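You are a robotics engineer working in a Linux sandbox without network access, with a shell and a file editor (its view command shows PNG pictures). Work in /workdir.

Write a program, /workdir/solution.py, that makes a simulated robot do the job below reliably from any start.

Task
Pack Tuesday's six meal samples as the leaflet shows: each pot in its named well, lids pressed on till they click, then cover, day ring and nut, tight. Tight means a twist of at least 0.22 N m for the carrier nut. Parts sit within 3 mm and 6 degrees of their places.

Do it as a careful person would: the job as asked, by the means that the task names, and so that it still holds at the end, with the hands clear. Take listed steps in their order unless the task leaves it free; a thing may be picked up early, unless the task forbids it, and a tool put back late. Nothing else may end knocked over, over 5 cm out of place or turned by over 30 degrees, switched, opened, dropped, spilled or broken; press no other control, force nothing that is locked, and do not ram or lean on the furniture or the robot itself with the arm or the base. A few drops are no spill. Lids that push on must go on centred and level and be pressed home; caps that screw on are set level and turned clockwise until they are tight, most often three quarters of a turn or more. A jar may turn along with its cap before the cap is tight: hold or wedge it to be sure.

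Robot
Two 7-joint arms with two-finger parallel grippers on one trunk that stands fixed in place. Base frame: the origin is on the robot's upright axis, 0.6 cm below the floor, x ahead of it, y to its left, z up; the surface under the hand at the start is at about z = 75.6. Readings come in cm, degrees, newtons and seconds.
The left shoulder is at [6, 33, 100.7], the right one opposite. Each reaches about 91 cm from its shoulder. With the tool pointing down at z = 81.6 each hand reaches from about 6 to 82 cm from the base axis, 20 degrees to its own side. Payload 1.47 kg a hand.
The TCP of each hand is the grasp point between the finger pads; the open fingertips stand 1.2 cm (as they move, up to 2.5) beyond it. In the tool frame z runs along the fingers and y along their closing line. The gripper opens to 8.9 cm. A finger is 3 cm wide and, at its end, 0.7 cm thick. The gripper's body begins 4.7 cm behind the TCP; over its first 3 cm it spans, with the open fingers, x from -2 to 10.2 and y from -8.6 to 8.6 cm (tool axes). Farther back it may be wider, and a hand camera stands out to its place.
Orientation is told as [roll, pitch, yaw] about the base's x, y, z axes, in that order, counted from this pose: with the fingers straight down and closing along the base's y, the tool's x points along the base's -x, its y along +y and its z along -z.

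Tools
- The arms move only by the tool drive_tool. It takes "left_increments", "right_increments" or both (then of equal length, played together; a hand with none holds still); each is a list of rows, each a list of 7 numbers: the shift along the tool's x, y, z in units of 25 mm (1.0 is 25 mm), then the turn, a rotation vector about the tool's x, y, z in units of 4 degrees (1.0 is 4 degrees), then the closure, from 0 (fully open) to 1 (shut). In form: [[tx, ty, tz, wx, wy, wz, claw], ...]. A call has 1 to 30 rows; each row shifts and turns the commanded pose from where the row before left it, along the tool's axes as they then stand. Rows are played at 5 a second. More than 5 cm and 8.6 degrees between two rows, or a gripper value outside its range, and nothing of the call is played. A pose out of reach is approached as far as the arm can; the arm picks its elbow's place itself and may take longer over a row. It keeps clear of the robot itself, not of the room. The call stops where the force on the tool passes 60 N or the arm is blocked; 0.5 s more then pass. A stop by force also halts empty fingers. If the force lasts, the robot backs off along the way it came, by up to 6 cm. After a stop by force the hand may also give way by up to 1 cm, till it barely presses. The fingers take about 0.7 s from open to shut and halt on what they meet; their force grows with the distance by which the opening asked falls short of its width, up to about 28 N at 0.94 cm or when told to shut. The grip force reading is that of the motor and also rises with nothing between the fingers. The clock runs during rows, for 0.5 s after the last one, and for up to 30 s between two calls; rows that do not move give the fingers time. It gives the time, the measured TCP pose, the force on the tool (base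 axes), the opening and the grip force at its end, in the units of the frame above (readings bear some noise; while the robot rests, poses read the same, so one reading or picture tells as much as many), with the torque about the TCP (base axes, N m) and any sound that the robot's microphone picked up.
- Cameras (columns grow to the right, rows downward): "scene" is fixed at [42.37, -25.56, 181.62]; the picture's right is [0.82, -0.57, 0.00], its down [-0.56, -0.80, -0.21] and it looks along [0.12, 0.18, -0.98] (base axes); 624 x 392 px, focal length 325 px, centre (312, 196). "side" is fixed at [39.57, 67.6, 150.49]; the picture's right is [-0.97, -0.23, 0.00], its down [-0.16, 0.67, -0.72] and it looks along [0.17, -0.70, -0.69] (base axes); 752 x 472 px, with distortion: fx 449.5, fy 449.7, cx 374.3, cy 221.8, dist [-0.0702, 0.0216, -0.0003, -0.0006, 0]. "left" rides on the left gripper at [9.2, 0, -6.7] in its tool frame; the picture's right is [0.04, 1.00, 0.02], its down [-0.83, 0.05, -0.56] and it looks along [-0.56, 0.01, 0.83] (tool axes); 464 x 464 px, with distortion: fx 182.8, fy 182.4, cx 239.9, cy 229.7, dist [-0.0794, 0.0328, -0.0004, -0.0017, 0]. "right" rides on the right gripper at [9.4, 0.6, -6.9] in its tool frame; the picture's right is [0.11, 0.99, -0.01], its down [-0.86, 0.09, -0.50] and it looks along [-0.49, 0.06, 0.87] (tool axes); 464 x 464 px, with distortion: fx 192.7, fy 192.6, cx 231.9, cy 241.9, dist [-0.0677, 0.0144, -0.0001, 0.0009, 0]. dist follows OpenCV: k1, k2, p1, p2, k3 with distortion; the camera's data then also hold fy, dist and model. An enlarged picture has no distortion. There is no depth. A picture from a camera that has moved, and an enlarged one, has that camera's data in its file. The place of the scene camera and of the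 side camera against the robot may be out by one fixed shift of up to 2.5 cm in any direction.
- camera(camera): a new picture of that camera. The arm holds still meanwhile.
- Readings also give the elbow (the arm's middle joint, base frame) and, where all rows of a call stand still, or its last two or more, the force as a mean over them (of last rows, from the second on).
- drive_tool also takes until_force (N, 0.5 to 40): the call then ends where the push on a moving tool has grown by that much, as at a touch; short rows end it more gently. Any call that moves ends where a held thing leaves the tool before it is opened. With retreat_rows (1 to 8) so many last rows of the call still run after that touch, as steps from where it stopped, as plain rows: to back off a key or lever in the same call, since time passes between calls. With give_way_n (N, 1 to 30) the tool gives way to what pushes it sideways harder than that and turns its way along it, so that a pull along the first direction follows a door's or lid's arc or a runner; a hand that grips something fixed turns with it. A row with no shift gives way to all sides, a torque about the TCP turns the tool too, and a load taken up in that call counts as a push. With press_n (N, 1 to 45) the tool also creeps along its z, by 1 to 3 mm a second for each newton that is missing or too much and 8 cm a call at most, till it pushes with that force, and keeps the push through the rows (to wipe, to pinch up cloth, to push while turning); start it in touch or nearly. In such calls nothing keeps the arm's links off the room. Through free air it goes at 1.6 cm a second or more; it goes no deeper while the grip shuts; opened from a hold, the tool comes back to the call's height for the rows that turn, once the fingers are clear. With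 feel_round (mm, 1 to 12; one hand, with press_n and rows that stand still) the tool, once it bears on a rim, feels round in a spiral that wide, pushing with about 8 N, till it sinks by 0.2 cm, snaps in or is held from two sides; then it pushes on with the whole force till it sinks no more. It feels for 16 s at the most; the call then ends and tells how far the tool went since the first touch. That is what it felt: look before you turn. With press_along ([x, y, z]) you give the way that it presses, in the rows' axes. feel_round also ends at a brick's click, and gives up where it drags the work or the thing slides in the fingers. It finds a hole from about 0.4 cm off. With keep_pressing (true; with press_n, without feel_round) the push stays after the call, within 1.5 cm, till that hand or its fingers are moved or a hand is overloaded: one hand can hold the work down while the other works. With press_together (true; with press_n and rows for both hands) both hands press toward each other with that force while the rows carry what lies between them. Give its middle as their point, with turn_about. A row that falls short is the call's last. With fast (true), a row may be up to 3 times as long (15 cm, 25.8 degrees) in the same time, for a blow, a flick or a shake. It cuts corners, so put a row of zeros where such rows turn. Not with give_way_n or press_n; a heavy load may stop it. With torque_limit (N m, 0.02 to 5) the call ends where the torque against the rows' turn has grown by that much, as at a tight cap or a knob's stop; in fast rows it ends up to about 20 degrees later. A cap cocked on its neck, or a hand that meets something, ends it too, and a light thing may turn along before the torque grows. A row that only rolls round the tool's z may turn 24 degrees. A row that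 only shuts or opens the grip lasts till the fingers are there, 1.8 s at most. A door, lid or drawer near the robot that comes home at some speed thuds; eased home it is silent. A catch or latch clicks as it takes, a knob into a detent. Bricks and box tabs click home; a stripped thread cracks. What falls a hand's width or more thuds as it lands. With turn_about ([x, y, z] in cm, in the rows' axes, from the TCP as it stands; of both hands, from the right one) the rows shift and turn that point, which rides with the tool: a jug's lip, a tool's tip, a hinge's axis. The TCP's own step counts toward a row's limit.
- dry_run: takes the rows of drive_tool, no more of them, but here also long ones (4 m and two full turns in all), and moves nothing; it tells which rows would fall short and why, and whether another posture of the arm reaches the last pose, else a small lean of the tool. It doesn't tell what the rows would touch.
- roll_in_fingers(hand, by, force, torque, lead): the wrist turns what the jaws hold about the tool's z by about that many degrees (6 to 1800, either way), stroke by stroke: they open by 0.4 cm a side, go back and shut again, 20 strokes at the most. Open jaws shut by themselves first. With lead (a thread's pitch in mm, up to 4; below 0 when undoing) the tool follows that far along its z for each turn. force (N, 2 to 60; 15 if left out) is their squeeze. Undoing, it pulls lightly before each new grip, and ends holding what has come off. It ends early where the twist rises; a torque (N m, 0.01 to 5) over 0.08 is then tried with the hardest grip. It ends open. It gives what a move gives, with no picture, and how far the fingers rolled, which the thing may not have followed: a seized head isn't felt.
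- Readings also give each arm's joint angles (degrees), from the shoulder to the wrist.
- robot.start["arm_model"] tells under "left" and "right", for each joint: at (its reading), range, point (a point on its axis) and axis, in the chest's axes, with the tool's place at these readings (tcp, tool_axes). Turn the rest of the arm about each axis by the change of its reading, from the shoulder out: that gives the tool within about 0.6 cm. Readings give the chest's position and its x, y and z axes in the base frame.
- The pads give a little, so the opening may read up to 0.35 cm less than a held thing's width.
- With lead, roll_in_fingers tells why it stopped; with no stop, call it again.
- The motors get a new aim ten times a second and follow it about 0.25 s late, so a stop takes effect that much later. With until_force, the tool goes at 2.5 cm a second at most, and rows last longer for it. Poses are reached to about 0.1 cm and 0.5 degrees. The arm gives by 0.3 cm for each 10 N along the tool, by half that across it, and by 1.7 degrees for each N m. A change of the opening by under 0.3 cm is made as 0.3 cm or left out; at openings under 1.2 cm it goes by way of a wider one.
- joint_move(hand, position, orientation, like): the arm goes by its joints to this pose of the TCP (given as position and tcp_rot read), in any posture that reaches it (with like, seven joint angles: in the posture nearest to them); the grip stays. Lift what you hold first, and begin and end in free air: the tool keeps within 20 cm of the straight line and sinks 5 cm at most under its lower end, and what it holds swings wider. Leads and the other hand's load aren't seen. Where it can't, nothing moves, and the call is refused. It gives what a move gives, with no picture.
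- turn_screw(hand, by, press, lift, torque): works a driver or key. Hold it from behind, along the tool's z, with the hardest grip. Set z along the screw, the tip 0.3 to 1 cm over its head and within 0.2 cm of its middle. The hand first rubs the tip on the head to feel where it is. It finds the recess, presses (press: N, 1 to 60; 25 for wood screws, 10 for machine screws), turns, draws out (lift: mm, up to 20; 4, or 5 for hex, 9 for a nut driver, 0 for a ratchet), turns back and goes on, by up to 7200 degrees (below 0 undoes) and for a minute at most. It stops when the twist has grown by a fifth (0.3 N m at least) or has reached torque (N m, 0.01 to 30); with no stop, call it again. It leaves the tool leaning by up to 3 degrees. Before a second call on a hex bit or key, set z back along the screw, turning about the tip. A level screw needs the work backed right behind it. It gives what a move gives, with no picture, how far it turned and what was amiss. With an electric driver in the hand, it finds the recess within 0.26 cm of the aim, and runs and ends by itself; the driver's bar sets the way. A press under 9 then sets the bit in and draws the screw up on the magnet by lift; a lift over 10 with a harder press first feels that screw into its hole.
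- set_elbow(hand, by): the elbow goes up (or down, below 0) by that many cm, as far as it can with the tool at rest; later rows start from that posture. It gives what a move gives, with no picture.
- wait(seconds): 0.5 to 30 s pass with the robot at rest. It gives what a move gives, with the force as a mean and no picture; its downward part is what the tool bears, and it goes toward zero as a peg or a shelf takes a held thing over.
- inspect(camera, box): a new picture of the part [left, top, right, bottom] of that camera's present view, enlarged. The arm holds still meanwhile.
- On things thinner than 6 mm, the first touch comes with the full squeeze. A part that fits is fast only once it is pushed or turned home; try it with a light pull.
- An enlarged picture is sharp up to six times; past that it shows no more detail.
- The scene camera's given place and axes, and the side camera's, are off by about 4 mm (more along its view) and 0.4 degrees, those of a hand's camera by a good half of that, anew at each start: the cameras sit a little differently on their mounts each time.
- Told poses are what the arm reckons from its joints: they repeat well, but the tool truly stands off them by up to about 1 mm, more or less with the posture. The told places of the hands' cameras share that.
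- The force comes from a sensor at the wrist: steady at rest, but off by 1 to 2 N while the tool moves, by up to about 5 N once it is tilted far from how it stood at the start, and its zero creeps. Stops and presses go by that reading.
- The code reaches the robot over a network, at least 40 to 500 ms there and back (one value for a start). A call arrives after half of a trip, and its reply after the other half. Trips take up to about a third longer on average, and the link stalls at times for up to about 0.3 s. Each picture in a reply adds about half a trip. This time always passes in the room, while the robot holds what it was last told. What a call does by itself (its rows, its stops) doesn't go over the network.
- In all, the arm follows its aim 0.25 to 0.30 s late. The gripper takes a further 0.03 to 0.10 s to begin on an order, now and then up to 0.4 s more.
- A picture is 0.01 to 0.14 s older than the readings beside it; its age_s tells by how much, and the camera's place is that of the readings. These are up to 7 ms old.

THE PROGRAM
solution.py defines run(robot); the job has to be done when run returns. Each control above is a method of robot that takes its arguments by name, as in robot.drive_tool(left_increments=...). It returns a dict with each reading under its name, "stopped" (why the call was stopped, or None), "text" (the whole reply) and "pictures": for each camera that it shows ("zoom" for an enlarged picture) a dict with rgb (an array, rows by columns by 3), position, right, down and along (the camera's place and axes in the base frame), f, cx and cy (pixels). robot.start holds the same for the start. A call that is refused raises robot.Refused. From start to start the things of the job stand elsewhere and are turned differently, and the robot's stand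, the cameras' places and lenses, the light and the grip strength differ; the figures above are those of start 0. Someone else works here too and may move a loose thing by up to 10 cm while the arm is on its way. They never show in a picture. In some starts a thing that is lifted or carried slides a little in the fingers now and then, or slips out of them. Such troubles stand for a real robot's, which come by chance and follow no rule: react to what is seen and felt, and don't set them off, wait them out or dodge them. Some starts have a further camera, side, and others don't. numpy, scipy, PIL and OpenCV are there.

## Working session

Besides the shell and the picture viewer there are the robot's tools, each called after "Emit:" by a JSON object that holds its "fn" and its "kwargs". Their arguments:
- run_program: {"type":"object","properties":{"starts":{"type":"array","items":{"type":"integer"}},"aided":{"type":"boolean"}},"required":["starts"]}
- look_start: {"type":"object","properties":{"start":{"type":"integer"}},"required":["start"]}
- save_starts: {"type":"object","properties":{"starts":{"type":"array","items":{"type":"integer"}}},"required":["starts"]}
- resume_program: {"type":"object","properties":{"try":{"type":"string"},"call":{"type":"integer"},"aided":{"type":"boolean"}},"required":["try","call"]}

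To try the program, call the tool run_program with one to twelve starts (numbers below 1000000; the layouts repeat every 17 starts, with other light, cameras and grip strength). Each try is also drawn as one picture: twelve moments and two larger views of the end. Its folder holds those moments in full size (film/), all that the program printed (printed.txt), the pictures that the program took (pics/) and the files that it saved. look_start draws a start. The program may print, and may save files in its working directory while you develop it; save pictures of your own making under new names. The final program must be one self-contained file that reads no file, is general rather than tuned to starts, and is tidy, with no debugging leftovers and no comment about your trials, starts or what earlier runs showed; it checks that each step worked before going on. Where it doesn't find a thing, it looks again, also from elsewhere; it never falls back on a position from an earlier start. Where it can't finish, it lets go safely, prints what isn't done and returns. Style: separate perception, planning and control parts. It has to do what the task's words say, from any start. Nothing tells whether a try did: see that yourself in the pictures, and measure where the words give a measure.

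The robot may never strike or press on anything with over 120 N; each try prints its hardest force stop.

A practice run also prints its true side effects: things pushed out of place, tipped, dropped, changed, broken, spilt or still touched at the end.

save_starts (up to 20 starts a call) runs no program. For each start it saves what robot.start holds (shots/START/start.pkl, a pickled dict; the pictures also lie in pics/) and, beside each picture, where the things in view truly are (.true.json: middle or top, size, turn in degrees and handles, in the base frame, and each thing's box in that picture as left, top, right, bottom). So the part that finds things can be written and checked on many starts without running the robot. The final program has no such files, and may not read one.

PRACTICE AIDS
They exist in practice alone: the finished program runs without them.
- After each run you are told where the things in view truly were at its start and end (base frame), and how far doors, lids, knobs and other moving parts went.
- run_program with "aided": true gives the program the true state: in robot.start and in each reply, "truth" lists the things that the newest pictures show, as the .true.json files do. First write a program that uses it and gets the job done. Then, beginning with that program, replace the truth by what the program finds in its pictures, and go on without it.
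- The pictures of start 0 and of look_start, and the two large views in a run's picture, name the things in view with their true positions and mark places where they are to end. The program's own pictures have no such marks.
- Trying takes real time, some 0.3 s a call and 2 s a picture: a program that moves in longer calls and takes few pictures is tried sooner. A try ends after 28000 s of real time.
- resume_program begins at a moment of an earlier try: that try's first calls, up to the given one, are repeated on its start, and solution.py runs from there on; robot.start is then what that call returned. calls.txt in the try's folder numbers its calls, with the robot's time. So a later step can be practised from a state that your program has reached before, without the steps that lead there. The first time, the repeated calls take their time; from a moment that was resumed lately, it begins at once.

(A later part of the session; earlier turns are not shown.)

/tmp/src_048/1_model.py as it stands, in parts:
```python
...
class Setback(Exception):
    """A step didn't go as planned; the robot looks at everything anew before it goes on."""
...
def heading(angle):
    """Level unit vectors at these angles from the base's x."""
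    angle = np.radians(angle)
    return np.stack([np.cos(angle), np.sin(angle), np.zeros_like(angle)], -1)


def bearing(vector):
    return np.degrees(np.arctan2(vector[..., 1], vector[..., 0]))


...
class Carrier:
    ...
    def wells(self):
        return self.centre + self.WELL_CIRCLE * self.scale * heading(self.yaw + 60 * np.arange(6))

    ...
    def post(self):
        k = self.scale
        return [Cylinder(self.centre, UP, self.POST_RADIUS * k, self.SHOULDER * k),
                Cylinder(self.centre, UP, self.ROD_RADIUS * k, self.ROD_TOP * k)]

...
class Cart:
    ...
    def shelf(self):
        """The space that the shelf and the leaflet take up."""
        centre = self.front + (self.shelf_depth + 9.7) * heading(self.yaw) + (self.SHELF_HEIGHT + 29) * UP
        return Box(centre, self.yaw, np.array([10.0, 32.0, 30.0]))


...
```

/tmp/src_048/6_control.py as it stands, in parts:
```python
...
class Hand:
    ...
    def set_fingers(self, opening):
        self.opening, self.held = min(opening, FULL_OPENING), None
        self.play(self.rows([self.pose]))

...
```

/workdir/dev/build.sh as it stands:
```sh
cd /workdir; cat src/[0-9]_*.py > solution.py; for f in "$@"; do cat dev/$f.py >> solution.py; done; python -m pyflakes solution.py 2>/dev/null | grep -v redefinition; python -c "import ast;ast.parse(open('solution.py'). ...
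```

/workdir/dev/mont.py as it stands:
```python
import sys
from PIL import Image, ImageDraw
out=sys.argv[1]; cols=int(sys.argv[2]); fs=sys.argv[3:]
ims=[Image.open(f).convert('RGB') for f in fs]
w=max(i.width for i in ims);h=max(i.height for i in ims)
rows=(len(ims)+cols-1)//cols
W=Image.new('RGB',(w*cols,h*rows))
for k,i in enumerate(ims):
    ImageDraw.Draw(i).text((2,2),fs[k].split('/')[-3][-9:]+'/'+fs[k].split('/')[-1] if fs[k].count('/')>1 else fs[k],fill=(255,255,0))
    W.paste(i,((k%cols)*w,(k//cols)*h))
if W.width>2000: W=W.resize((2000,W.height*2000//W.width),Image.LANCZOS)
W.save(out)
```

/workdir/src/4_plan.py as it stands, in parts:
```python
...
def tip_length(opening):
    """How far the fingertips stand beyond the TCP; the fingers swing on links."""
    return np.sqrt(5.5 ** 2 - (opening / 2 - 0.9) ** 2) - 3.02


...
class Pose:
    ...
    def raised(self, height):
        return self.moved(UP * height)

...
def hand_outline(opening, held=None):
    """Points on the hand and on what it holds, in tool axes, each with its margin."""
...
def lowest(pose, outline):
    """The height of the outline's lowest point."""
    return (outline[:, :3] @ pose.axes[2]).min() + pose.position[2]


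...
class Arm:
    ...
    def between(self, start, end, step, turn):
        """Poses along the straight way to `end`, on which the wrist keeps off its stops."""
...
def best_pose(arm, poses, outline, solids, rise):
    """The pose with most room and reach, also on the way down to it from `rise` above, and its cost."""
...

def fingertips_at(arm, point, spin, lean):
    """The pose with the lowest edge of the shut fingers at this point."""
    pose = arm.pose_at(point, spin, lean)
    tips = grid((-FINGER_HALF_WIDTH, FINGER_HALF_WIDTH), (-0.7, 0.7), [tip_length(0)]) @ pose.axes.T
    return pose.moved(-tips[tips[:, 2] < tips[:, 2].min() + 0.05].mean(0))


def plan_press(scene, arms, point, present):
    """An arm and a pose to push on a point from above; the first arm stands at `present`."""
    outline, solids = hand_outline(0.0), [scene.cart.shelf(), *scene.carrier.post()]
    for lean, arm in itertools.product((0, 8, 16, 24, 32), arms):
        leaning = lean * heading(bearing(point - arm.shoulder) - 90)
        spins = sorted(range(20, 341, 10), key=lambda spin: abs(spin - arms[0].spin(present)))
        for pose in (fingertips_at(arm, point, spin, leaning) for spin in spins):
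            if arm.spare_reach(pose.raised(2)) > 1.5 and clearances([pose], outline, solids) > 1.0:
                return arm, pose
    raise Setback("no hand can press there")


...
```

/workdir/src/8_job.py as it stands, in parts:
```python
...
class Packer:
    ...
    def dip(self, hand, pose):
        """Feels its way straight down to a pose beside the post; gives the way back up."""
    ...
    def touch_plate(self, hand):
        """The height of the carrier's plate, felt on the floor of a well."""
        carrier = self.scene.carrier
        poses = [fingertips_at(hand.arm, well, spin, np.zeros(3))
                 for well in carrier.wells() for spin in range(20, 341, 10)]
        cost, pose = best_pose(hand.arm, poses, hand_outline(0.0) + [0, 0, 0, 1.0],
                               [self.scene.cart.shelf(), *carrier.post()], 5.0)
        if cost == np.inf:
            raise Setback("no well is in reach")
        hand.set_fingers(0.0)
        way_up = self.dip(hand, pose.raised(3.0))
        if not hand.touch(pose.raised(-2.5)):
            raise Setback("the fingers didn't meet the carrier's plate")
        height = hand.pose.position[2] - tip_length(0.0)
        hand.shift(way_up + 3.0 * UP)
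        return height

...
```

Emit:
{"fn": "run_program", "kwargs": {"starts": [222222,272225,322228,372231,422234,472237,522240,572243,622246,672249,722252,772255]}}

```text
start 222222: the program ran to its end; ended at 178 s after 75 calls; force stops 0; side effects: none; picture: runs/052_start222222/film.png
truly, at the start (base frame, cm): sample carrier middle [66.0, 10.1, 80.4], turned -106.0 degrees; soup sample pot middle [62.9, -17.3, 77.9], turned 99.0 degrees; stew sample pot middle [57.4, 34.2, 77.9], turned -174.0 degrees; peas sample pot middle [61.4, 39.7, 77.9], turned 133.0 degrees; mash sample pot middle [56.3, 27.8, 77.9], turned -176.0 degrees; carrots sample pot middle [65.0, -25.0, 77.9], turned -15.0 degrees; berries sample pot middle [59.5, -10.3, 77.9], turned -122.0 degrees; carrier cover middle [70.3, 32.6, 76.2], turned -7.0 degrees; tuesday ring middle [69.8, -15.1, 75.9], turned 112.0 degrees; sample lid middle [49.7, 27.2, 76.0], turned 146.0 degrees; sample lid middle [49.8, 42.4, 76.0], turned 76.0 degrees; sample lid middle [50.3, 35.3, 76.0], turned -158.0 degrees; sample lid middle [56.7, -25.4, 76.0], turned 116.0 degrees; sample lid middle [51.3, -11.9, 76.0], turned 107.0 degrees; sample lid middle [55.5, -18.7, 76.0], turned 75.0 degrees; carrier nut middle [74.8, -10.0, 76.2], turned 177.0 degrees
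truly, at the end (base frame, cm): sample carrier middle [75.6, 9.3, 80.4], turned -102.0 degrees; soup sample pot middle [62.9, -17.3, 77.9], turned 99.0 degrees; stew sample pot middle [57.4, 34.2, 77.9], turned -174.0 degrees; peas sample pot middle [61.4, 39.7, 77.9], turned 133.0 degrees; mash sample pot middle [56.3, 27.8, 77.9], turned -176.0 degrees; carrots sample pot middle [65.0, -25.0, 77.9], turned -15.0 degrees; berries sample pot middle [59.5, -10.3, 77.9], turned -122.0 degrees; carrier cover middle [70.3, 32.6, 76.2], turned -7.0 degrees; tuesday ring middle [69.8, -15.1, 75.9], turned 112.0 degrees; sample lid middle [49.7, 27.2, 76.0], turned 146.0 degrees; sample lid middle [49.8, 42.4, 76.0], turned 76.0 degrees; sample lid middle [50.3, 35.3, 76.0], turned -158.0 degrees; sample lid middle [56.7, -25.4, 76.0], turned 116.0 degrees; sample lid middle [51.3, -11.9, 76.0], turned 107.0 degrees; sample lid middle [55.5, -18.7, 76.0], turned 75.0 degrees; carrier nut middle [74.8, -10.0, 76.2], turned 177.0 degrees
Setback: the views of the carrier don't agree.
Setback: no well is in reach.
Setback: no well is in reach.
Setback: no well is in reach.
Setback: no well is in reach.
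Setback: no well is in reach.
Setback: no well is in reach.
Not done: peas pot, stew pot, soup pot, berries pot, carrots pot, mash pot, lid on the peas pot, lid on the stew pot, lid on the soup pot, lid on the berries pot, lid on the carrots pot, lid on the mash pot, cover, day ring, nut

start 272225: the program ran to its end; ended at 859 s after 400 calls; force stops 0; side effects: none; picture: runs/052_start272225/film.png
truly, at the start (base frame, cm): sample carrier middle [64.9, 6.5, 81.2], turned -86.0 degrees; soup sample pot middle [60.9, -21.1, 78.4], turned 126.0 degrees; stew sample pot middle [62.0, -29.9, 78.4], turned 34.0 degrees; peas sample pot middle [64.7, 39.1, 78.4], turned 1.0 degrees; mash sample pot middle [64.5, 22.9, 78.4], turned 118.0 degrees; carrots sample pot middle [62.0, -13.2, 78.4], turned 123.0 degrees; berries sample pot middle [63.8, 31.3, 78.4], turned -74.0 degrees; carrier cover middle [76.4, 27.0, 76.4], turned -47.0 degrees; tuesday ring middle [69.1, -19.2, 76.1], turned -131.0 degrees; sample lid middle [56.3, 26.1, 76.3], turned -68.0 degrees; sample lid middle [55.9, 41.2, 76.3], turned -159.0 degrees; sample lid middle [55.7, 33.9, 76.3], turned -178.0 degrees; sample lid middle [53.6, -29.3, 76.3], turned 57.0 degrees; sample lid middle [50.6, -10.0, 76.3], turned 106.0 degrees; sample lid middle [51.5, -19.1, 76.3], turned -11.0 degrees; carrier nut middle [77.0, -18.0, 76.4], turned -104.0 degrees
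truly, at the end (base frame, cm): sample carrier middle [64.9, 6.5, 81.2], turned -86.0 degrees; soup sample pot middle [64.3, 13.8, 79.1], turned 179.0 degrees; stew sample pot middle [70.8, 10.5, 79.1], turned -25.0 degrees; peas sample pot middle [71.3, 3.3, 79.1], turned -72.0 degrees; mash sample pot middle [65.2, -0.9, 79.1], turned 75.0 degrees; carrots sample pot middle [58.7, 2.5, 79.1], turned 92.0 degrees; berries sample pot middle [58.2, 9.7, 79.1], turned -97.0 degrees; carrier cover middle [64.8, 6.4, 83.6], turned -24.0 degrees; tuesday ring middle [64.8, 6.4, 85.2], turned -65.0 degrees; sample lid middle [71.3, 3.3, 81.7], turned -121.0 degrees; sample lid middle [58.2, 9.7, 81.7], turned 82.0 degrees; sample lid middle [64.3, 13.8, 81.7], turned 63.0 degrees; sample lid middle [58.7, 2.5, 81.7], turned 69.0 degrees; sample lid middle [65.2, -0.9, 81.7], turned -15.0 degrees; sample lid middle [70.8, 10.5, 81.7], turned 86.0 degrees; carrier nut middle [64.9, 6.5, 86.8], turned -156.0 degrees
All is packed, every lid clicked and the nut took 0.44 N m.

start 322228: the program ran to its end; ended at 934 s after 401 calls; force stops 0; side effects: none; picture: runs/052_start322228/film.png
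truly, at the start (base frame, cm): sample carrier middle [54.6, 9.2, 80.2], turned -98.0 degrees; soup sample pot middle [52.9, -8.3, 77.7], turned -117.0 degrees; stew sample pot middle [49.4, 32.2, 77.7], turned 16.0 degrees; peas sample pot middle [52.4, -15.8, 77.7], turned 3.0 degrees; mash sample pot middle [49.7, 26.3, 77.7], turned -84.0 degrees; carrots sample pot middle [50.1, 42.0, 77.7], turned -71.0 degrees; berries sample pot middle [51.9, -21.7, 77.7], turned -80.0 degrees; carrier cover middle [63.9, 32.5, 75.9], turned -74.0 degrees; tuesday ring middle [59.4, -16.0, 75.6], turned 41.0 degrees; sample lid middle [41.7, 26.3, 75.8], turned 170.0 degrees; sample lid middle [41.7, 40.9, 75.8], turned 59.0 degrees; sample lid middle [43.0, 34.3, 75.8], turned -125.0 degrees; sample lid middle [43.0, -22.7, 75.8], turned 62.0 degrees; sample lid middle [46.8, -9.8, 75.8], turned 33.0 degrees; sample lid middle [45.9, -16.3, 75.8], turned -59.0 degrees; carrier nut middle [65.6, -14.6, 75.9], turned 76.0 degrees
truly, at the end (base frame, cm): sample carrier middle [54.4, 9.2, 80.2], turned -99.0 degrees; soup sample pot middle [55.4, 15.6, 78.3], turned -46.0 degrees; stew sample pot middle [60.3, 11.4, 78.3], turned -2.0 degrees; peas sample pot middle [59.3, 5.1, 78.3], turned 32.0 degrees; mash sample pot middle [53.3, 2.8, 78.3], turned -139.0 degrees; carrots sample pot middle [48.3, 6.9, 78.3], turned -114.0 degrees; berries sample pot middle [49.3, 13.2, 78.3], turned -46.0 degrees; carrier cover middle [54.4, 9.2, 82.3], turned -116.0 degrees; tuesday ring middle [54.3, 9.2, 83.7], turned 88.0 degrees; sample lid middle [55.4, 15.6, 80.6], turned 151.0 degrees; sample lid middle [53.3, 2.8, 80.6], turned -79.0 degrees; sample lid middle [49.3,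 13.2, 80.6], turned 156.0 degrees; sample lid middle [48.3, 6.9, 80.6], turned 169.0 degrees; sample lid middle [59.3, 5.1, 80.6], turned 26.0 degrees; sample lid middle [60.3, 11.4, 80.6], turned 13.0 degrees; carrier nut middle [54.4, 9.2, 85.1], turned -146.0 degrees
All is packed, every lid clicked and the nut took 0.43 N m.

start 372231: the program ran to its end; ended at 869 s after 412 calls; force stops 0; side effects: none; picture: runs/052_start372231/film.png
truly, at the start (base frame, cm): sample carrier middle [47.3, 10.3, 81.6], turned -97.0 degrees; soup sample pot middle [45.6, -5.5, 78.8], turned 171.0 degrees; stew sample pot middle [42.4, 34.9, 78.8], turned -102.0 degrees; peas sample pot middle [41.7, -22.1, 78.8], turned -15.0 degrees; mash sample pot middle [44.7, 26.1, 78.8], turned -77.0 degrees; carrots sample pot middle [41.3, 45.6, 78.8], turned -173.0 degrees; berries sample pot middle [42.9, -12.9, 78.8], turned -18.0 degrees; carrier cover middle [56.6, -21.4, 76.8], turned -147.0 degrees; tuesday ring middle [55.1, 34.3, 76.5], turned -6.0 degrees; sample lid middle [32.3, -22.1, 76.7], turned -28.0 degrees; sample lid middle [35.2, -7.3, 76.7], turned 76.0 degrees; sample lid middle [34.4, -15.4, 76.7], turned -2.0 degrees; sample lid middle [36.3, 26.6, 76.7], turned -8.0 degrees; sample lid middle [34.0, 43.7, 76.7], turned 93.0 degrees; sample lid middle [33.1, 34.1, 76.7], turned -86.0 degrees; carrier nut middle [61.1, 41.0, 76.8], turned 2.0 degrees
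truly, at the end (base frame, cm): sample carrier middle [47.3, 10.3, 81.6], turned -97.0 degrees; soup sample pot middle [48.1, 17.4, 79.5], turned 165.0 degrees; stew sample pot middle [53.8, 13.1, 79.5], turned -123.0 degrees; peas sample pot middle [53.0, 6.0, 79.5], turned 8.0 degrees; mash sample pot middle [46.3, 3.1, 79.5], turned -125.0 degrees; carrots sample pot middle [40.6, 7.5, 79.5], turned 140.0 degrees; berries sample pot middle [41.5, 14.7, 79.5], turned 5.0 degrees; carrier cover middle [47.2, 10.3, 83.9], turned -111.0 degrees; tuesday ring middle [47.3, 10.3, 85.5], turned -36.0 degrees; sample lid middle [46.3, 3.1, 82.1], turned 15.0 degrees; sample lid middle [53.0, 6.0, 82.1], turned 118.0 degrees; sample lid middle [41.5, 14.7, 82.1], turned 9.0 degrees; sample lid middle [53.8, 13.1, 82.1], turned 11.0 degrees; sample lid middle [40.6, 7.5, 82.1], turned 45.0 degrees; sample lid middle [48.1, 17.4, 82.1], turned -110.0 degrees; carrier nut middle [47.3, 10.3, 87.0], turned 30.0 degrees
All is packed, every lid clicked and the nut took 0.42 N m.

start 422234: the program ran to its end; ended at 1014 s after 422 calls; force stops 0; side effects: none; picture: runs/052_start422234/film.png
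truly, at the start (base frame, cm): sample carrier middle [47.5, 8.4, 80.3], turned -101.0 degrees; soup sample pot middle [50.6, -26.8, 77.5], turned -135.0 degrees; stew sample pot middle [44.5, 34.6, 77.5], turned -14.0 degrees; peas sample pot middle [45.3, 42.3, 77.5], turned 157.0 degrees; mash sample pot middle [43.1, 23.6, 77.5], turned -132.0 degrees; carrots sample pot middle [46.3, -9.3, 77.5], turned -140.0 degrees; berries sample pot middle [49.4, -16.5, 77.5], turned -61.0 degrees; carrier cover middle [55.6, 31.7, 75.5], turned 70.0 degrees; tuesday ring middle [56.0, -16.7, 75.2], turned -12.0 degrees; sample lid middle [34.4, 22.9, 75.4], turned -21.0 degrees; sample lid middle [35.0, 40.0, 75.4], turned 39.0 degrees; sample lid middle [34.5, 30.9, 75.4], turned -43.0 degrees; sample lid middle [41.1, -26.9, 75.4], turned 11.0 degrees; sample lid middle [36.7, -10.8, 75.4], turned 160.0 degrees; sample lid middle [40.7, -19.6, 75.4], turned 52.0 degrees; carrier nut middle [64.9, -10.5, 75.5], turned 134.0 degrees
truly, at the end (base frame, cm): sample carrier middle [47.5, 8.4, 80.3], turned -101.0 degrees; soup sample pot middle [48.7, 15.5, 78.3], turned -105.0 degrees; stew sample pot middle [54.2, 10.8, 78.3], turned -38.0 degrees; peas sample pot middle [52.8, 3.7, 78.3], turned 102.0 degrees; mash sample pot middle [46.0, 1.4, 78.3], turned -179.0 degrees; carrots sample pot middle [40.5, 6.1, 78.3], turned -128.0 degrees; berries sample pot middle [41.9, 13.3, 78.3], turned -31.0 degrees; carrier cover middle [47.4, 8.4, 82.7], turned 46.0 degrees; tuesday ring middle [47.4, 8.5, 84.3], turned 18.0 degrees; sample lid middle [46.0, 1.4, 80.9], turned -87.0 degrees; sample lid middle [54.2, 10.8, 80.9], turned 88.0 degrees; sample lid middle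 [41.9, 13.3, 80.9], turned 167.0 degrees; sample lid middle [48.7, 15.5, 80.9], turned 34.0 degrees; sample lid middle [40.5, 6.1, 80.9], turned -116.0 degrees; sample lid middle [52.8, 3.7, 80.9], turned 27.0 degrees; carrier nut middle [47.5, 8.4, 85.9], turned -1.0 degrees
Setback: the lid isn't where it was.
All is packed, every lid clicked and the nut took 0.40 N m.

start 472237: the program ran to its end; ended at 935 s after 454 calls; force stops 0; side effects: none; picture: runs/052_start472237/film.png
truly, at the start (base frame, cm): sample carrier middle [62.6, 11.5, 82.0], turned -90.0 degrees; soup sample pot middle [59.4, -23.0, 79.2], turned 6.0 degrees; stew sample pot middle [58.3, 44.5, 79.2], turned 133.0 degrees; peas sample pot middle [60.6, 27.2, 79.2], turned -65.0 degrees; mash sample pot middle [61.1, -16.4, 79.2], turned -154.0 degrees; carrots sample pot middle [60.8, -8.2, 79.2], turned 130.0 degrees; berries sample pot middle [60.6, 33.9, 79.2], turned -107.0 degrees; carrier cover middle [72.7, 35.4, 77.2], turned -9.0 degrees; tuesday ring middle [69.5, -16.2, 76.9], turned 24.0 degrees; sample lid middle [52.4, 26.9, 77.1], turned 87.0 degrees; sample lid middle [50.2, 46.6, 77.1], turned -123.0 degrees; sample lid middle [52.0, 36.3, 77.1], turned -41.0 degrees; sample lid middle [51.2, -23.0, 77.1], turned -129.0 degrees; sample lid middle [49.5, -8.2, 77.1], turned 165.0 degrees; sample lid middle [50.6, -15.4, 77.1], turned 27.0 degrees; carrier nut middle [77.7, -11.1, 77.2], turned -23.0 degrees
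truly, at the end (base frame, cm): sample carrier middle [62.5, 11.5, 82.0], turned -90.0 degrees; soup sample pot middle [62.5, 18.8, 79.9], turned 13.0 degrees; stew sample pot middle [68.8, 15.1, 79.9], turned 104.0 degrees; peas sample pot middle [68.7, 7.8, 79.9], turned -88.0 degrees; mash sample pot middle [62.4, 4.2, 79.9], turned -119.0 degrees; carrots sample pot middle [56.1, 7.9, 79.9], turned 133.0 degrees; berries sample pot middle [56.1, 15.2, 79.9], turned -137.0 degrees; carrier cover middle [62.5, 11.5, 84.4], turned -30.0 degrees; tuesday ring middle [62.5, 11.5, 86.0], turned 84.0 degrees; sample lid middle [68.7, 7.8, 82.6], turned 39.0 degrees; sample lid middle [56.1, 15.2, 82.6], turned -172.0 degrees; sample lid middle [68.8, 15.1, 82.6], turned -10.0 degrees; sample lid middle [62.5, 18.8, 82.6], turned 99.0 degrees; sample lid middle [62.4, 4.2, 82.6], turned 166.0 degrees; sample lid middle [56.1, 7.9, 82.6], turned 14.0 degrees; carrier nut middle [62.5, 11.5, 87.6], turned -70.0 degrees
Setback: the cover slipped out of the left hand.
All is packed, every lid clicked and the nut took 0.50 N m.

start 522240: the program ran to its end; ended at 1053 s after 421 calls; force stops 0; side effects: none; picture: runs/052_start522240/film.png
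truly, at the start (base frame, cm): sample carrier middle [62.3, -3.1, 81.9], turned -98.0 degrees; soup sample pot middle [59.2, -29.2, 79.1], turned -14.0 degrees; stew sample pot middle [62.4, 28.2, 79.1], turned 115.0 degrees; peas sample pot middle [61.2, 21.2, 79.1], turned 69.0 degrees; mash sample pot middle [57.7, -19.3, 79.1], turned 122.0 degrees; carrots sample pot middle [59.5, 13.5, 79.1], turned 99.0 degrees; berries sample pot middle [59.6, -36.0, 79.1], turned -124.0 degrees; carrier cover middle [74.6, 16.6, 77.0], turned 121.0 degrees; tuesday ring middle [66.3, -29.8, 76.7], turned -25.0 degrees; sample lid middle [52.7, 16.2, 76.9], turned -68.0 degrees; sample lid middle [51.9, 33.0, 76.9], turned -55.0 degrees; sample lid middle [54.1, 24.0, 76.9], turned -26.0 degrees; sample lid middle [47.2, -37.1, 76.9], turned -76.0 degrees; sample lid middle [48.4, -20.2, 76.9], turned -153.0 degrees; sample lid middle [48.8, -29.7, 76.9], turned -55.0 degrees; carrier nut middle [77.0, -22.6, 77.0], turned -87.0 degrees
truly, at the end (base frame, cm): sample carrier middle [62.2, -3.1, 81.9], turned -98.0 degrees; soup sample pot middle [63.2, 4.2, 79.8], turned 15.0 degrees; stew sample pot middle [68.9, -0.5, 79.8], turned 85.0 degrees; peas sample pot middle [67.8, -7.7, 79.8], turned 118.0 degrees; mash sample pot middle [61.0, -10.4, 79.8], turned 152.0 degrees; carrots sample pot middle [55.4, -5.7, 79.8], turned 87.0 degrees; berries sample pot middle [56.4, 1.4, 79.8], turned -76.0 degrees; carrier cover middle [62.1, -3.1, 84.3], turned 127.0 degrees; tuesday ring middle [62.2, -3.0, 85.9], turned -2.0 degrees; sample lid middle [68.9, -0.5, 82.4], turned -13.0 degrees; sample lid middle [55.4, -5.7, 82.4], turned -102.0 degrees; sample lid middle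 [63.2, 4.2, 82.4], turned -80.0 degrees; sample lid middle [61.0, -10.4, 82.4], turned 60.0 degrees; sample lid middle [67.8, -7.7, 82.4], turned 111.0 degrees; sample lid middle [56.4, 1.4, 82.4], turned -49.0 degrees; carrier nut middle [62.2, -3.1, 87.4], turned -100.0 degrees
All is packed, every lid clicked and the nut took 0.46 N m.

start 572243: the program ran to its end; ended at 946 s after 428 calls; force stops 0; side effects: none; picture: runs/052_start572243/film.png
truly, at the start (base frame, cm): sample carrier middle [55.7, 1.1, 81.4], turned -93.0 degrees; soup sample pot middle [52.5, 36.6, 78.5], turned -12.0 degrees; stew sample pot middle [52.3, -14.2, 78.5], turned 152.0 degrees; peas sample pot middle [51.1, 27.0, 78.5], turned -106.0 degrees; mash sample pot middle [49.5, -34.1, 78.5], turned 177.0 degrees; carrots sample pot middle [51.4, 17.5, 78.5], turned 15.0 degrees; berries sample pot middle [50.4, -26.0, 78.5], turned -63.0 degrees; carrier cover middle [66.0, 25.6, 76.5], turned 108.0 degrees; tuesday ring middle [59.1, -25.0, 76.1], turned -69.0 degrees; sample lid middle [43.4, 20.2, 76.3], turned -48.0 degrees; sample lid middle [43.4, 35.1, 76.3], turned -146.0 degrees; sample lid middle [42.6, 27.8, 76.3], turned -100.0 degrees; sample lid middle [40.3, -32.9, 76.3], turned -127.0 degrees; sample lid middle [44.3, -14.8, 76.3], turned 152.0 degrees; sample lid middle [40.9, -22.6, 76.3], turned -34.0 degrees; carrier nut middle [66.5, -21.4, 76.5], turned -81.0 degrees
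truly, at the end (base frame, cm): sample carrier middle [55.6, 1.1, 81.4], turned -93.0 degrees; soup sample pot middle [55.9, 8.5, 79.2], turned 31.0 degrees; stew sample pot middle [62.1, 4.3, 79.2], turned -178.0 degrees; peas sample pot middle [61.7, -3.0, 79.2], turned -131.0 degrees; mash sample pot middle [55.1, -6.4, 79.2], turned -136.0 degrees; carrots sample pot middle [48.9, -2.2, 79.2], turned 3.0 degrees; berries sample pot middle [49.3, 5.2, 79.2], turned -21.0 degrees; carrier cover middle [55.5, 1.1, 83.8], turned 42.0 degrees; tuesday ring middle [55.5, 1.0, 85.4], turned -85.0 degrees; sample lid middle [62.1, 4.3, 81.9], turned -90.0 degrees; sample lid middle [49.3, 5.2, 81.9], turned 118.0 degrees; sample lid middle [48.9, -2.2, 81.9], turned -154.0 degrees; sample lid middle [55.1, -6.4, 81.9], turned 11.0 degrees; sample lid middle [61.7, -3.0, 81.9], turned 128.0 degrees; sample lid middle [55.9, 8.5, 81.9], turned -16.0 degrees; carrier nut middle [55.6, 1.1, 87.0], turned 87.0 degrees
Setback: the Tuesday ring isn't where it was.
All is packed, every lid clicked and the nut took 0.40 N m.

start 622246: the program ran to its end; ended at 778 s after 389 calls; force stops 0; side effects: none; picture: runs/052_start622246/film.png
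truly, at the start (base frame, cm): sample carrier middle [56.9, 16.1, 81.4], turned -90.0 degrees; soup sample pot middle [54.8, 47.1, 78.9], turned -116.0 degrees; stew sample pot middle [57.1, -17.7, 78.9], turned 140.0 degrees; peas sample pot middle [55.9, -11.8, 78.9], turned -125.0 degrees; mash sample pot middle [56.6, 33.4, 78.9], turned -11.0 degrees; carrots sample pot middle [58.0, -6.3, 78.9], turned -36.0 degrees; berries sample pot middle [54.0, 40.9, 78.9], turned -18.0 degrees; carrier cover middle [65.9, 43.2, 77.1], turned -28.0 degrees; tuesday ring middle [62.5, -11.5, 76.9], turned -71.0 degrees; sample lid middle [48.5, 30.8, 77.0], turned -37.0 degrees; sample lid middle [48.2, 45.0, 77.0], turned 0.0 degrees; sample lid middle [46.7, 38.4, 77.0], turned -54.0 degrees; sample lid middle [48.3, -19.7, 77.0], turned 84.0 degrees; sample lid middle [50.5, -3.0, 77.0], turned 65.0 degrees; sample lid middle [47.6, -12.4, 77.0], turned -59.0 degrees; carrier nut middle [72.0, -8.9, 77.1], turned 137.0 degrees
truly, at the end (base frame, cm): sample carrier middle [56.9, 16.1, 81.4], turned -90.0 degrees; soup sample pot middle [56.8, 22.5, 79.6], turned -86.0 degrees; stew sample pot middle [62.3, 19.3, 79.6], turned -154.0 degrees; peas sample pot middle [62.4, 13.0, 79.6], turned -173.0 degrees; mash sample pot middle [56.8, 9.7, 79.6], turned -67.0 degrees; carrots sample pot middle [51.3, 12.9, 79.6], turned -12.0 degrees; berries sample pot middle [51.3, 19.4, 79.6], turned -78.0 degrees; carrier cover middle [57.0, 16.1, 83.5], turned -51.0 degrees; tuesday ring middle [56.9, 16.1, 84.9], turned -10.0 degrees; sample lid middle [51.3, 12.9, 81.9], turned 48.0 degrees; sample lid middle [62.3, 19.3, 81.9], turned 18.0 degrees; sample lid middle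 [56.8, 22.5, 81.9], turned -75.0 degrees; sample lid middle [56.8, 9.7, 81.9], turned -139.0 degrees; sample lid middle [62.4, 13.0, 81.9], turned 41.0 degrees; sample lid middle [51.3, 19.4, 81.9], turned -9.0 degrees; carrier nut middle [56.9, 16.1, 86.3], turned 33.0 degrees
All is packed, every lid clicked and the nut took 0.38 N m.

start 672249: the program ran to its end; ended at 893 s after 434 calls; force stops 0; side effects: none; picture: runs/052_start672249/film.png
truly, at the start (base frame, cm): sample carrier middle [57.4, 19.5, 80.0], turned -73.0 degrees; soup sample pot middle [50.1, 1.3, 77.4], turned -102.0 degrees; stew sample pot middle [50.7, -6.5, 77.4], turned -3.0 degrees; peas sample pot middle [47.4, 43.9, 77.4], turned -148.0 degrees; mash sample pot middle [50.8, -14.1, 77.4], turned 36.0 degrees; carrots sample pot middle [49.0, 33.3, 77.4], turned 83.0 degrees; berries sample pot middle [49.1, 50.6, 77.4], turned -39.0 degrees; carrier cover middle [59.6, 43.7, 75.6], turned -35.0 degrees; tuesday ring middle [61.3, -5.5, 75.3], turned 168.0 degrees; sample lid middle [42.4, 33.2, 75.5], turned 136.0 degrees; sample lid middle [39.8, 50.8, 75.5], turned 106.0 degrees; sample lid middle [41.1, 40.8, 75.5], turned -74.0 degrees; sample lid middle [43.4, -14.9, 75.5], turned 3.0 degrees; sample lid middle [42.5, 1.8, 75.5], turned 146.0 degrees; sample lid middle [42.3, -6.3, 75.5], turned -116.0 degrees; carrier nut middle [66.9, 0.6, 75.6], turned 176.0 degrees
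truly, at the end (base frame, cm): sample carrier middle [57.3, 19.5, 80.0], turned -73.0 degrees; soup sample pot middle [55.3, 25.9, 78.1], turned -10.0 degrees; stew sample pot middle [61.8, 24.4, 78.1], turned 15.0 degrees; peas sample pot middle [63.8, 18.1, 78.1], turned 143.0 degrees; mash sample pot middle [59.2, 13.1, 78.1], turned 42.0 degrees; carrots sample pot middle [52.7, 14.4, 78.1], turned 77.0 degrees; berries sample pot middle [50.7, 21.0, 78.1], turned -86.0 degrees; carrier cover middle [57.3, 19.4, 82.3], turned -65.0 degrees; tuesday ring middle [57.3, 19.4, 83.7], turned 162.0 degrees; sample lid middle [55.3, 25.9, 80.5], turned 71.0 degrees; sample lid middle [50.7, 21.0, 80.5], turned 70.0 degrees; sample lid middle [61.8, 24.4, 80.5], turned -38.0 degrees; sample lid middle [52.7, 14.4, 80.5], turned -4.0 degrees; sample lid middle [59.2, 13.1, 80.5], turned 45.0 degrees; sample lid middle [63.8, 18.1, 80.5], turned -110.0 degrees; carrier nut middle [57.3, 19.5, 85.2], turned 129.0 degrees
Setback: the soup pot isn't where it was.
All is packed, every lid clicked and the nut took 0.41 N m.

start 722252: the program ran to its end; ended at 927 s after 416 calls; force stops 0; side effects: none; picture: runs/052_start722252/film.png
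truly, at the start (base frame, cm): sample carrier middle [62.6, 14.9, 82.3], turned -87.0 degrees; soup sample pot middle [59.1, 30.6, 79.5], turned 74.0 degrees; stew sample pot middle [56.8, 47.3, 79.5], turned -49.0 degrees; peas sample pot middle [60.0, -0.9, 79.5], turned 52.0 degrees; mash sample pot middle [61.2, -18.7, 79.5], turned 69.0 degrees; carrots sample pot middle [61.8, -10.1, 79.5], turned 1.0 degrees; berries sample pot middle [55.9, 38.1, 79.5], turned -95.0 degrees; carrier cover middle [70.4, 41.3, 77.4], turned 101.0 degrees; tuesday ring middle [71.5, -9.3, 77.1], turned -150.0 degrees; sample lid middle [49.5, 30.9, 77.3], turned -153.0 degrees; sample lid middle [46.9, 47.9, 77.3], turned -30.0 degrees; sample lid middle [47.7, 38.1, 77.3], turned 111.0 degrees; sample lid middle [52.8, -20.7, 77.3], turned 116.0 degrees; sample lid middle [50.4, -2.7, 77.3], turned 27.0 degrees; sample lid middle [53.8, -10.6, 77.3], turned 96.0 degrees; carrier nut middle [76.6, -4.4, 77.4], turned 110.0 degrees
truly, at the end (base frame, cm): sample carrier middle [62.6, 14.9, 82.3], turned -87.0 degrees; soup sample pot middle [62.2, 22.3, 80.2], turned 127.0 degrees; stew sample pot middle [68.7, 18.9, 80.2], turned -81.0 degrees; peas sample pot middle [69.1, 11.6, 80.2], turned 58.0 degrees; mash sample pot middle [62.9, 7.5, 80.2], turned -39.0 degrees; carrots sample pot middle [56.2, 10.9, 80.2], turned 7.0 degrees; berries sample pot middle [55.9, 18.2, 80.2], turned -130.0 degrees; carrier cover middle [62.5, 14.9, 84.8], turned 77.0 degrees; tuesday ring middle [62.6, 14.8, 86.4], turned -95.0 degrees; sample lid middle [68.7, 18.9, 82.9], turned -146.0 degrees; sample lid middle [55.9, 18.2, 82.9], turned -119.0 degrees; sample lid middle [62.2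, 22.3, 82.9], turned -39.0 degrees; sample lid middle [56.2, 10.9, 82.9], turned 109.0 degrees; sample lid middle [62.9, 7.5, 82.9], turned -3.0 degrees; sample lid middle [69.1, 11.6, 82.9], turned 121.0 degrees; carrier nut middle [62.6, 14.9, 88.0], turned -113.0 degrees
Setback: the stew pot isn't where it was.
All is packed, every lid clicked and the nut took 0.40 N m.

start 772255: the program ran to its end; ended at 1027 s after 412 calls; force stops 0; side effects: none; picture: runs/052_start772255/film.png
truly, at the start (base frame, cm): sample carrier middle [48.8, -3.4, 81.0], turned -101.0 degrees; soup sample pot middle [46.9, -33.9, 78.5], turned -126.0 degrees; stew sample pot middle [45.2, -26.4, 78.5], turned 160.0 degrees; peas sample pot middle [48.5, -19.2, 78.5], turned -120.0 degrees; mash sample pot middle [50.7, 24.1, 78.5], turned 154.0 degrees; carrots sample pot middle [50.0, 15.6, 78.5], turned 165.0 degrees; berries sample pot middle [51.9, 30.5, 78.5], turned -144.0 degrees; carrier cover middle [62.6, 22.5, 76.7], turned 55.0 degrees; tuesday ring middle [55.5, -26.7, 76.4], turned -72.0 degrees; sample lid middle [42.1, 13.5, 76.6], turned 58.0 degrees; sample lid middle [43.6, 31.0, 76.6], turned 112.0 degrees; sample lid middle [43.2, 22.9, 76.6], turned -42.0 degrees; sample lid middle [39.9, -35.2, 76.6], turned -56.0 degrees; sample lid middle [37.6, -19.5, 76.6], turned -12.0 degrees; sample lid middle [37.4, -26.4, 76.6], turned 15.0 degrees; carrier nut middle [60.5, -22.5, 76.7], turned -59.0 degrees
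truly, at the end (base frame, cm): sample carrier middle [48.7, -3.6, 81.0], turned -102.0 degrees; soup sample pot middle [50.1, 2.8, 79.2], turned -103.0 degrees; stew sample pot middle [55.0, -1.5, 79.2], turned 111.0 degrees; peas sample pot middle [53.5, -7.9, 79.2], turned -114.0 degrees; mash sample pot middle [47.3, -10.1, 79.2], turned 100.0 degrees; carrots sample pot middle [42.5, -5.7, 79.2], turned 159.0 degrees; berries sample pot middle [43.9, 0.7, 79.2], turned 160.0 degrees; carrier cover middle [48.7, -3.7, 83.2], turned 6.0 degrees; tuesday ring middle [48.7, -3.5, 84.6], turned -48.0 degrees; sample lid middle [47.3, -10.1, 81.5], turned -20.0 degrees; sample lid middle [50.1, 2.8, 81.5], turned 22.0 degrees; sample lid middle [55.0, -1.5, 81.5], turned -115.0 degrees; sample lid middle [53.5, -7.9, 81.5], turned -80.0 degrees; sample lid middle [42.5, -5.7, 81.5], turned -61.0 degrees; sample lid middle [43.9, 0.7, 81.6], turned 33.0 degrees; carrier nut middle [48.7, -3.6, 86.0], turned 49.0 degrees
Setback: the peas pot isn't where it was.
All is packed, every lid clicked and the nut took 0.40 N m.
```

```bash
cd /workdir && head -32 runs/052_start222222/calls.txt | cut -c1-150; ls runs/052_start222222/pics | grep png | head -14; python dev/mont.py /tmp/a.png 4 $(ls runs/052_start222222/pics/*.png | sed -n '3,10p')
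```

```text
1 0.1 s camera
2 0.3 s camera
3 3.7 s joint_move
4 9.7 s joint_move
5 15.2 s drive_tool
6 15.3 s inspect
7 18.2 s drive_tool
8 18.3 s inspect
9 22.9 s drive_tool
10 23.0 s inspect
11 24.8 s drive_tool
12 28.4 s drive_tool
13 35.1 s drive_tool
14 38.4 s drive_tool
15 44.3 s drive_tool
16 47.3 s drive_tool
17 51.0 s drive_tool
18 54.5 s drive_tool
19 54.6 s inspect
20 56.1 s drive_tool
21 59.1 s drive_tool
22 63.6 s drive_tool
23 63.7 s inspect
24 65.2 s drive_tool
25 66.6 s drive_tool
26 69.1 s drive_tool
27 71.3 s joint_move
28 72.2 s joint_move
29 77.3 s drive_tool
30 77.4 s inspect
31 80.3 s drive_tool
32 80.4 s inspect
000_left.png
000_right.png
000_scene.png
000_side.png
001_left.png
002_right.png
008_zoom.png
010_zoom.png
013_zoom.png
026_zoom.png
032_zoom.png
041_zoom.png
043_zoom.png
046_zoom.png
```

View /tmp/a.png

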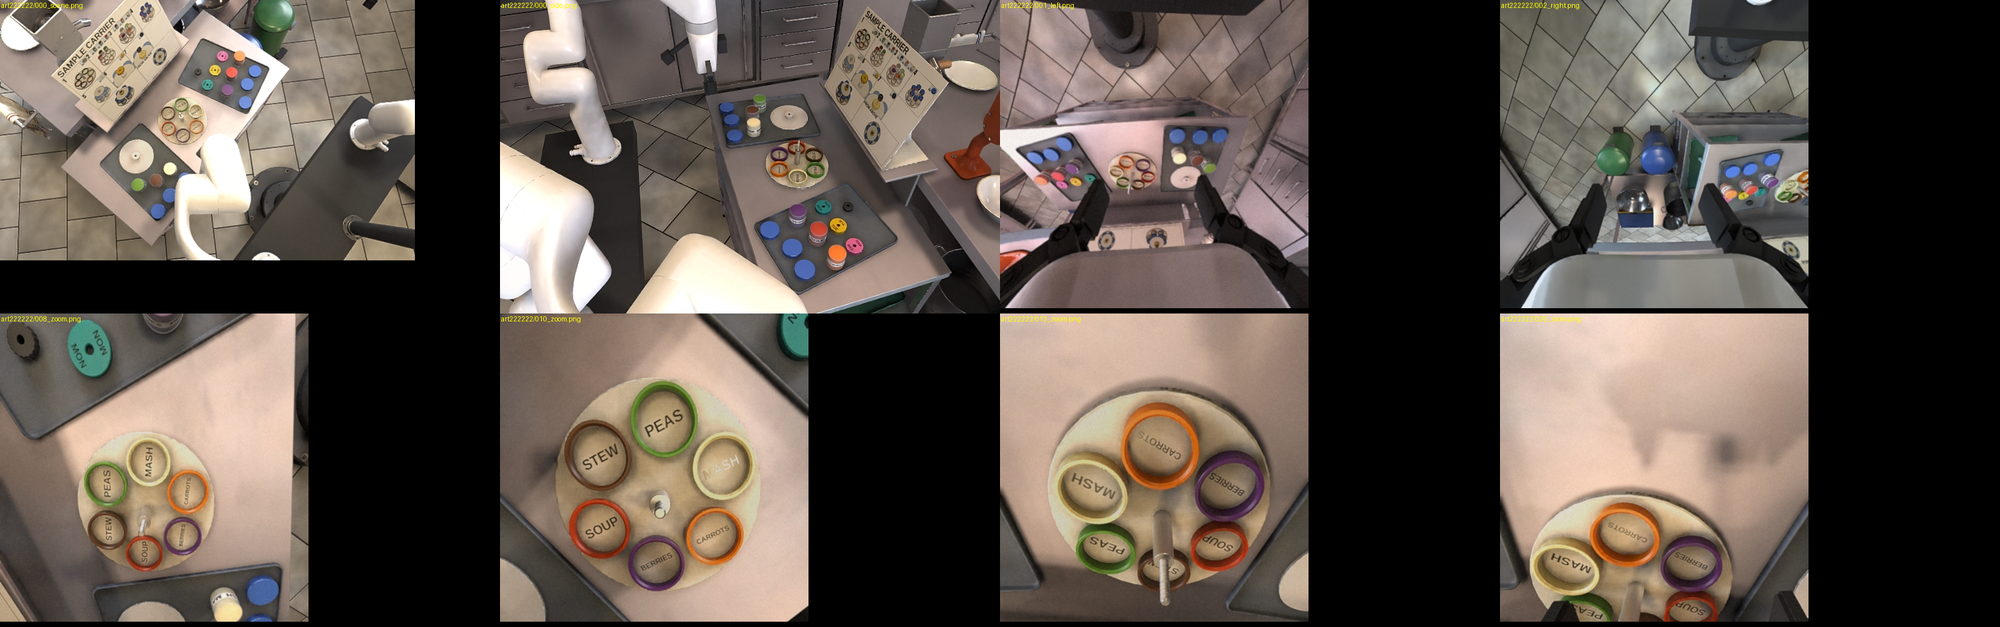

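```bash
cd /workdir && dev/E <<'E'
sub(4,'''def plan_press(''','''def plan_touch(scene, arm):
    """A pose with the shut fingers on the floor of an empty well, as upright as the arm's reach allows."""
    outline, solids = hand_outline(0.0) + [0, 0, 0, 1.0], [scene.cart.shelf(), *scene.carrier.post()]
    for lean in PUSH_LEANS:
        poses = [fingertips_at(arm, well, spin, lean * heading(bearing(well - arm.shoulder) - 90))
                 for well in scene.carrier.wells() for spin in range(20, 341, 10)]
        cost, pose = best_pose(arm, poses, outline, solids, 5.0)
        if cost < np.inf:
            return pose
    raise Setback("no well is in reach")


def plan_press(''')
sub(4,'itertools.product((0, 8, 16, 24, 32), arms)','itertools.product(PUSH_LEANS, arms)')
sub(4,'''def fingertips_at(''','''PUSH_LEANS = (0, 8, 16, 24, 32)  # fingers that point away from the shoulder reach farther


def fingertips_at(''')
between(8,'''        carrier = self.scene.carrier
        poses = [fingertips_at(hand.arm, well, spin, np.zeros(3))''','''        hand.set_fingers(0.0)
        way_up = self.dip(hand, pose.raised(3.0))''','''        pose = plan_touch(self.scene, hand.arm)
''')
sub(8,'height = hand.pose.position[2] - tip_length(0.0)','height = lowest(hand.pose, hand_outline(0.0))')
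E
python dev/lint.py; grep -n "def touch_plate" -A12 src/8_job.py; bash dev/build.sh debug
```

```text
UNDEFINED self in top 191
UNDEFINED self in top 290
unused globals set()
unused members set()
unknown attributes {'Refused', 'camera', 'start', 'drive_tool', 'inspect', 'joint_move'}
136:    def touch_plate(self, hand):
137-        """The height of the carrier's plate, felt on the floor of a well."""
138-        pose = plan_touch(self.scene, hand.arm)
139-        hand.set_fingers(0.0)
140-        way_up = self.dip(hand, pose.raised(3.0))
141-        if not hand.touch(pose.raised(-2.5)):
142-            raise Setback("the fingers didn't meet the carrier's plate")
143-        height = lowest(hand.pose, hand_outline(0.0))
144-        hand.shift(way_up + 3.0 * UP)
145-        return height
146-
147-    def calibrate(self):
148-        """Measures the empty carrier and, by it, how each hand's camera sits on its mount."""
```

Emit:
{"fn": "run_program", "kwargs": {"starts": [222222], "aided": true}}

```text
start 222222: the program ran to its end; ended at 927 s after 416 calls; force stops 0; side effects: none; picture: runs/053_start222222/film.png
truly, at the start (base frame, cm): sample carrier middle [66.0, 10.1, 80.4], turned -106.0 degrees; soup sample pot middle [62.9, -17.3, 77.9], turned 99.0 degrees; stew sample pot middle [57.4, 34.2, 77.9], turned -174.0 degrees; peas sample pot middle [61.4, 39.7, 77.9], turned 133.0 degrees; mash sample pot middle [56.3, 27.8, 77.9], turned -176.0 degrees; carrots sample pot middle [65.0, -25.0, 77.9], turned -15.0 degrees; berries sample pot middle [59.5, -10.3, 77.9], turned -122.0 degrees; carrier cover middle [70.3, 32.6, 76.2], turned -7.0 degrees; tuesday ring middle [69.8, -15.1, 75.9], turned 112.0 degrees; sample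 lid middle [49.7, 27.2, 76.0], turned 146.0 degrees; sample lid middle [49.8, 42.4, 76.0], turned 76.0 degrees; sample lid middle [50.3, 35.3, 76.0], turned -158.0 degrees; sample lid middle [56.7, -25.4, 76.0], turned 116.0 degrees; sample lid middle [51.3, -11.9, 76.0], turned 107.0 degrees; sample lid middle [55.5, -18.7, 76.0], turned 75.0 degrees; carrier nut middle [74.8, -10.0, 76.2], turned 177.0 degrees
truly, at the end (base frame, cm): sample carrier middle [65.8, 10.1, 80.4], turned -106.0 degrees; soup sample pot middle [67.5, 16.3, 78.6], turned -147.0 degrees; stew sample pot middle [72.0, 11.7, 78.6], turned 149.0 degrees; peas sample pot middle [70.2, 5.6, 78.6], turned -177.0 degrees; mash sample pot middle [64.0, 3.9, 78.6], turned 119.0 degrees; carrots sample pot middle [59.5, 8.6, 78.6], turned -68.0 degrees; berries sample pot middle [61.3, 14.7, 78.6], turned -116.0 degrees; carrier cover middle [65.9, 10.0, 82.5], turned -30.0 degrees; tuesday ring middle [65.8, 10.1, 83.9], turned 173.0 degrees; sample lid middle [72.0, 11.7, 80.9], turned -136.0 degrees; sample lid middle [64.0, 3.9, 80.9], turned -61.0 degrees; sample lid middle [59.5, 8.6, 80.9], turned 125.0 degrees; sample lid middle [61.3, 14.7, 80.9], turned 40.0 degrees; sample lid middle [67.5, 16.3, 80.9], turned -109.0 degrees; sample lid middle [70.2, 5.6, 80.9], turned 4.0 degrees; carrier nut middle [65.8, 10.1, 85.3], turned 38.0 degrees
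927 All is packed, every lid clicked and the nut took 0.41 N m.
```

Emit:
{"fn": "resume_program", "kwargs": {"try": "052_start222222", "call": 28}}

```text
start 222222: the program ran to its end; ended at 442 s after 136 calls; force stops 0; side effects: none; picture: runs/054_start222222/film.png
truly, at the start (base frame, cm): sample carrier middle [66.0, 10.1, 80.4], turned -106.0 degrees; soup sample pot middle [62.9, -17.3, 77.9], turned 99.0 degrees; stew sample pot middle [57.4, 34.2, 77.9], turned -174.0 degrees; peas sample pot middle [61.4, 39.7, 77.9], turned 133.0 degrees; mash sample pot middle [56.3, 27.8, 77.9], turned -176.0 degrees; carrots sample pot middle [65.0, -25.0, 77.9], turned -15.0 degrees; berries sample pot middle [59.5, -10.3, 77.9], turned -122.0 degrees; carrier cover middle [70.3, 32.6, 76.2], turned -7.0 degrees; tuesday ring middle [69.8, -15.1, 75.9], turned 112.0 degrees; sample lid middle [49.7, 27.2, 76.0], turned 146.0 degrees; sample lid middle [49.8, 42.4, 76.0], turned 76.0 degrees; sample lid middle [50.3, 35.3, 76.0], turned -158.0 degrees; sample lid middle [56.7, -25.4, 76.0], turned 116.0 degrees; sample lid middle [51.3, -11.9, 76.0], turned 107.0 degrees; sample lid middle [55.5, -18.7, 76.0], turned 75.0 degrees; carrier nut middle [74.8, -10.0, 76.2], turned 177.0 degrees
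truly, at the end (base frame, cm): sample carrier middle [75.6, 9.3, 80.4], turned -102.0 degrees; soup sample pot middle [62.9, -17.3, 77.9], turned 99.0 degrees; stew sample pot middle [57.4, 34.2, 77.9], turned -174.0 degrees; peas sample pot middle [61.4, 39.7, 77.9], turned 133.0 degrees; mash sample pot middle [56.3, 27.8, 77.9], turned -176.0 degrees; carrots sample pot middle [65.0, -25.0, 77.9], turned -15.0 degrees; berries sample pot middle [59.5, -10.3, 77.9], turned -122.0 degrees; carrier cover middle [70.3, 32.6, 76.2], turned -7.0 degrees; tuesday ring middle [69.8, -15.1, 75.9], turned 112.0 degrees; sample lid middle [49.7, 27.2, 76.0], turned 146.0 degrees; sample lid middle [49.8, 42.4, 76.0], turned 76.0 degrees; sample lid middle [50.3, 35.3, 76.0], turned -158.0 degrees; sample lid middle [56.7, -25.4, 76.0], turned 116.0 degrees; sample lid middle [51.3, -11.9, 76.0], turned 107.0 degrees; sample lid middle [55.5, -18.7, 76.0], turned 75.0 degrees; carrier nut middle [74.8, -10.0, 76.2], turned 177.0 degrees
121 Setback: the left hand met something above the carrier.
171 Setback: the left hand met something above the carrier.
223 Setback: the left hand met something above the carrier.
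272 Setback: the left hand met something above the carrier.
327 Setback: the left hand met something above the carrier.
379 Setback: the left hand met something above the carrier.
437 Setback: the left hand met something above the carrier.
442 Not done: peas pot, stew pot, soup pot, berries pot, carrots pot, mash pot, lid on the peas pot, lid on the stew pot, lid on the soup pot, lid on the berries pot, lid on the carrots pot, lid on the mash pot, cover, day ring, nut
```

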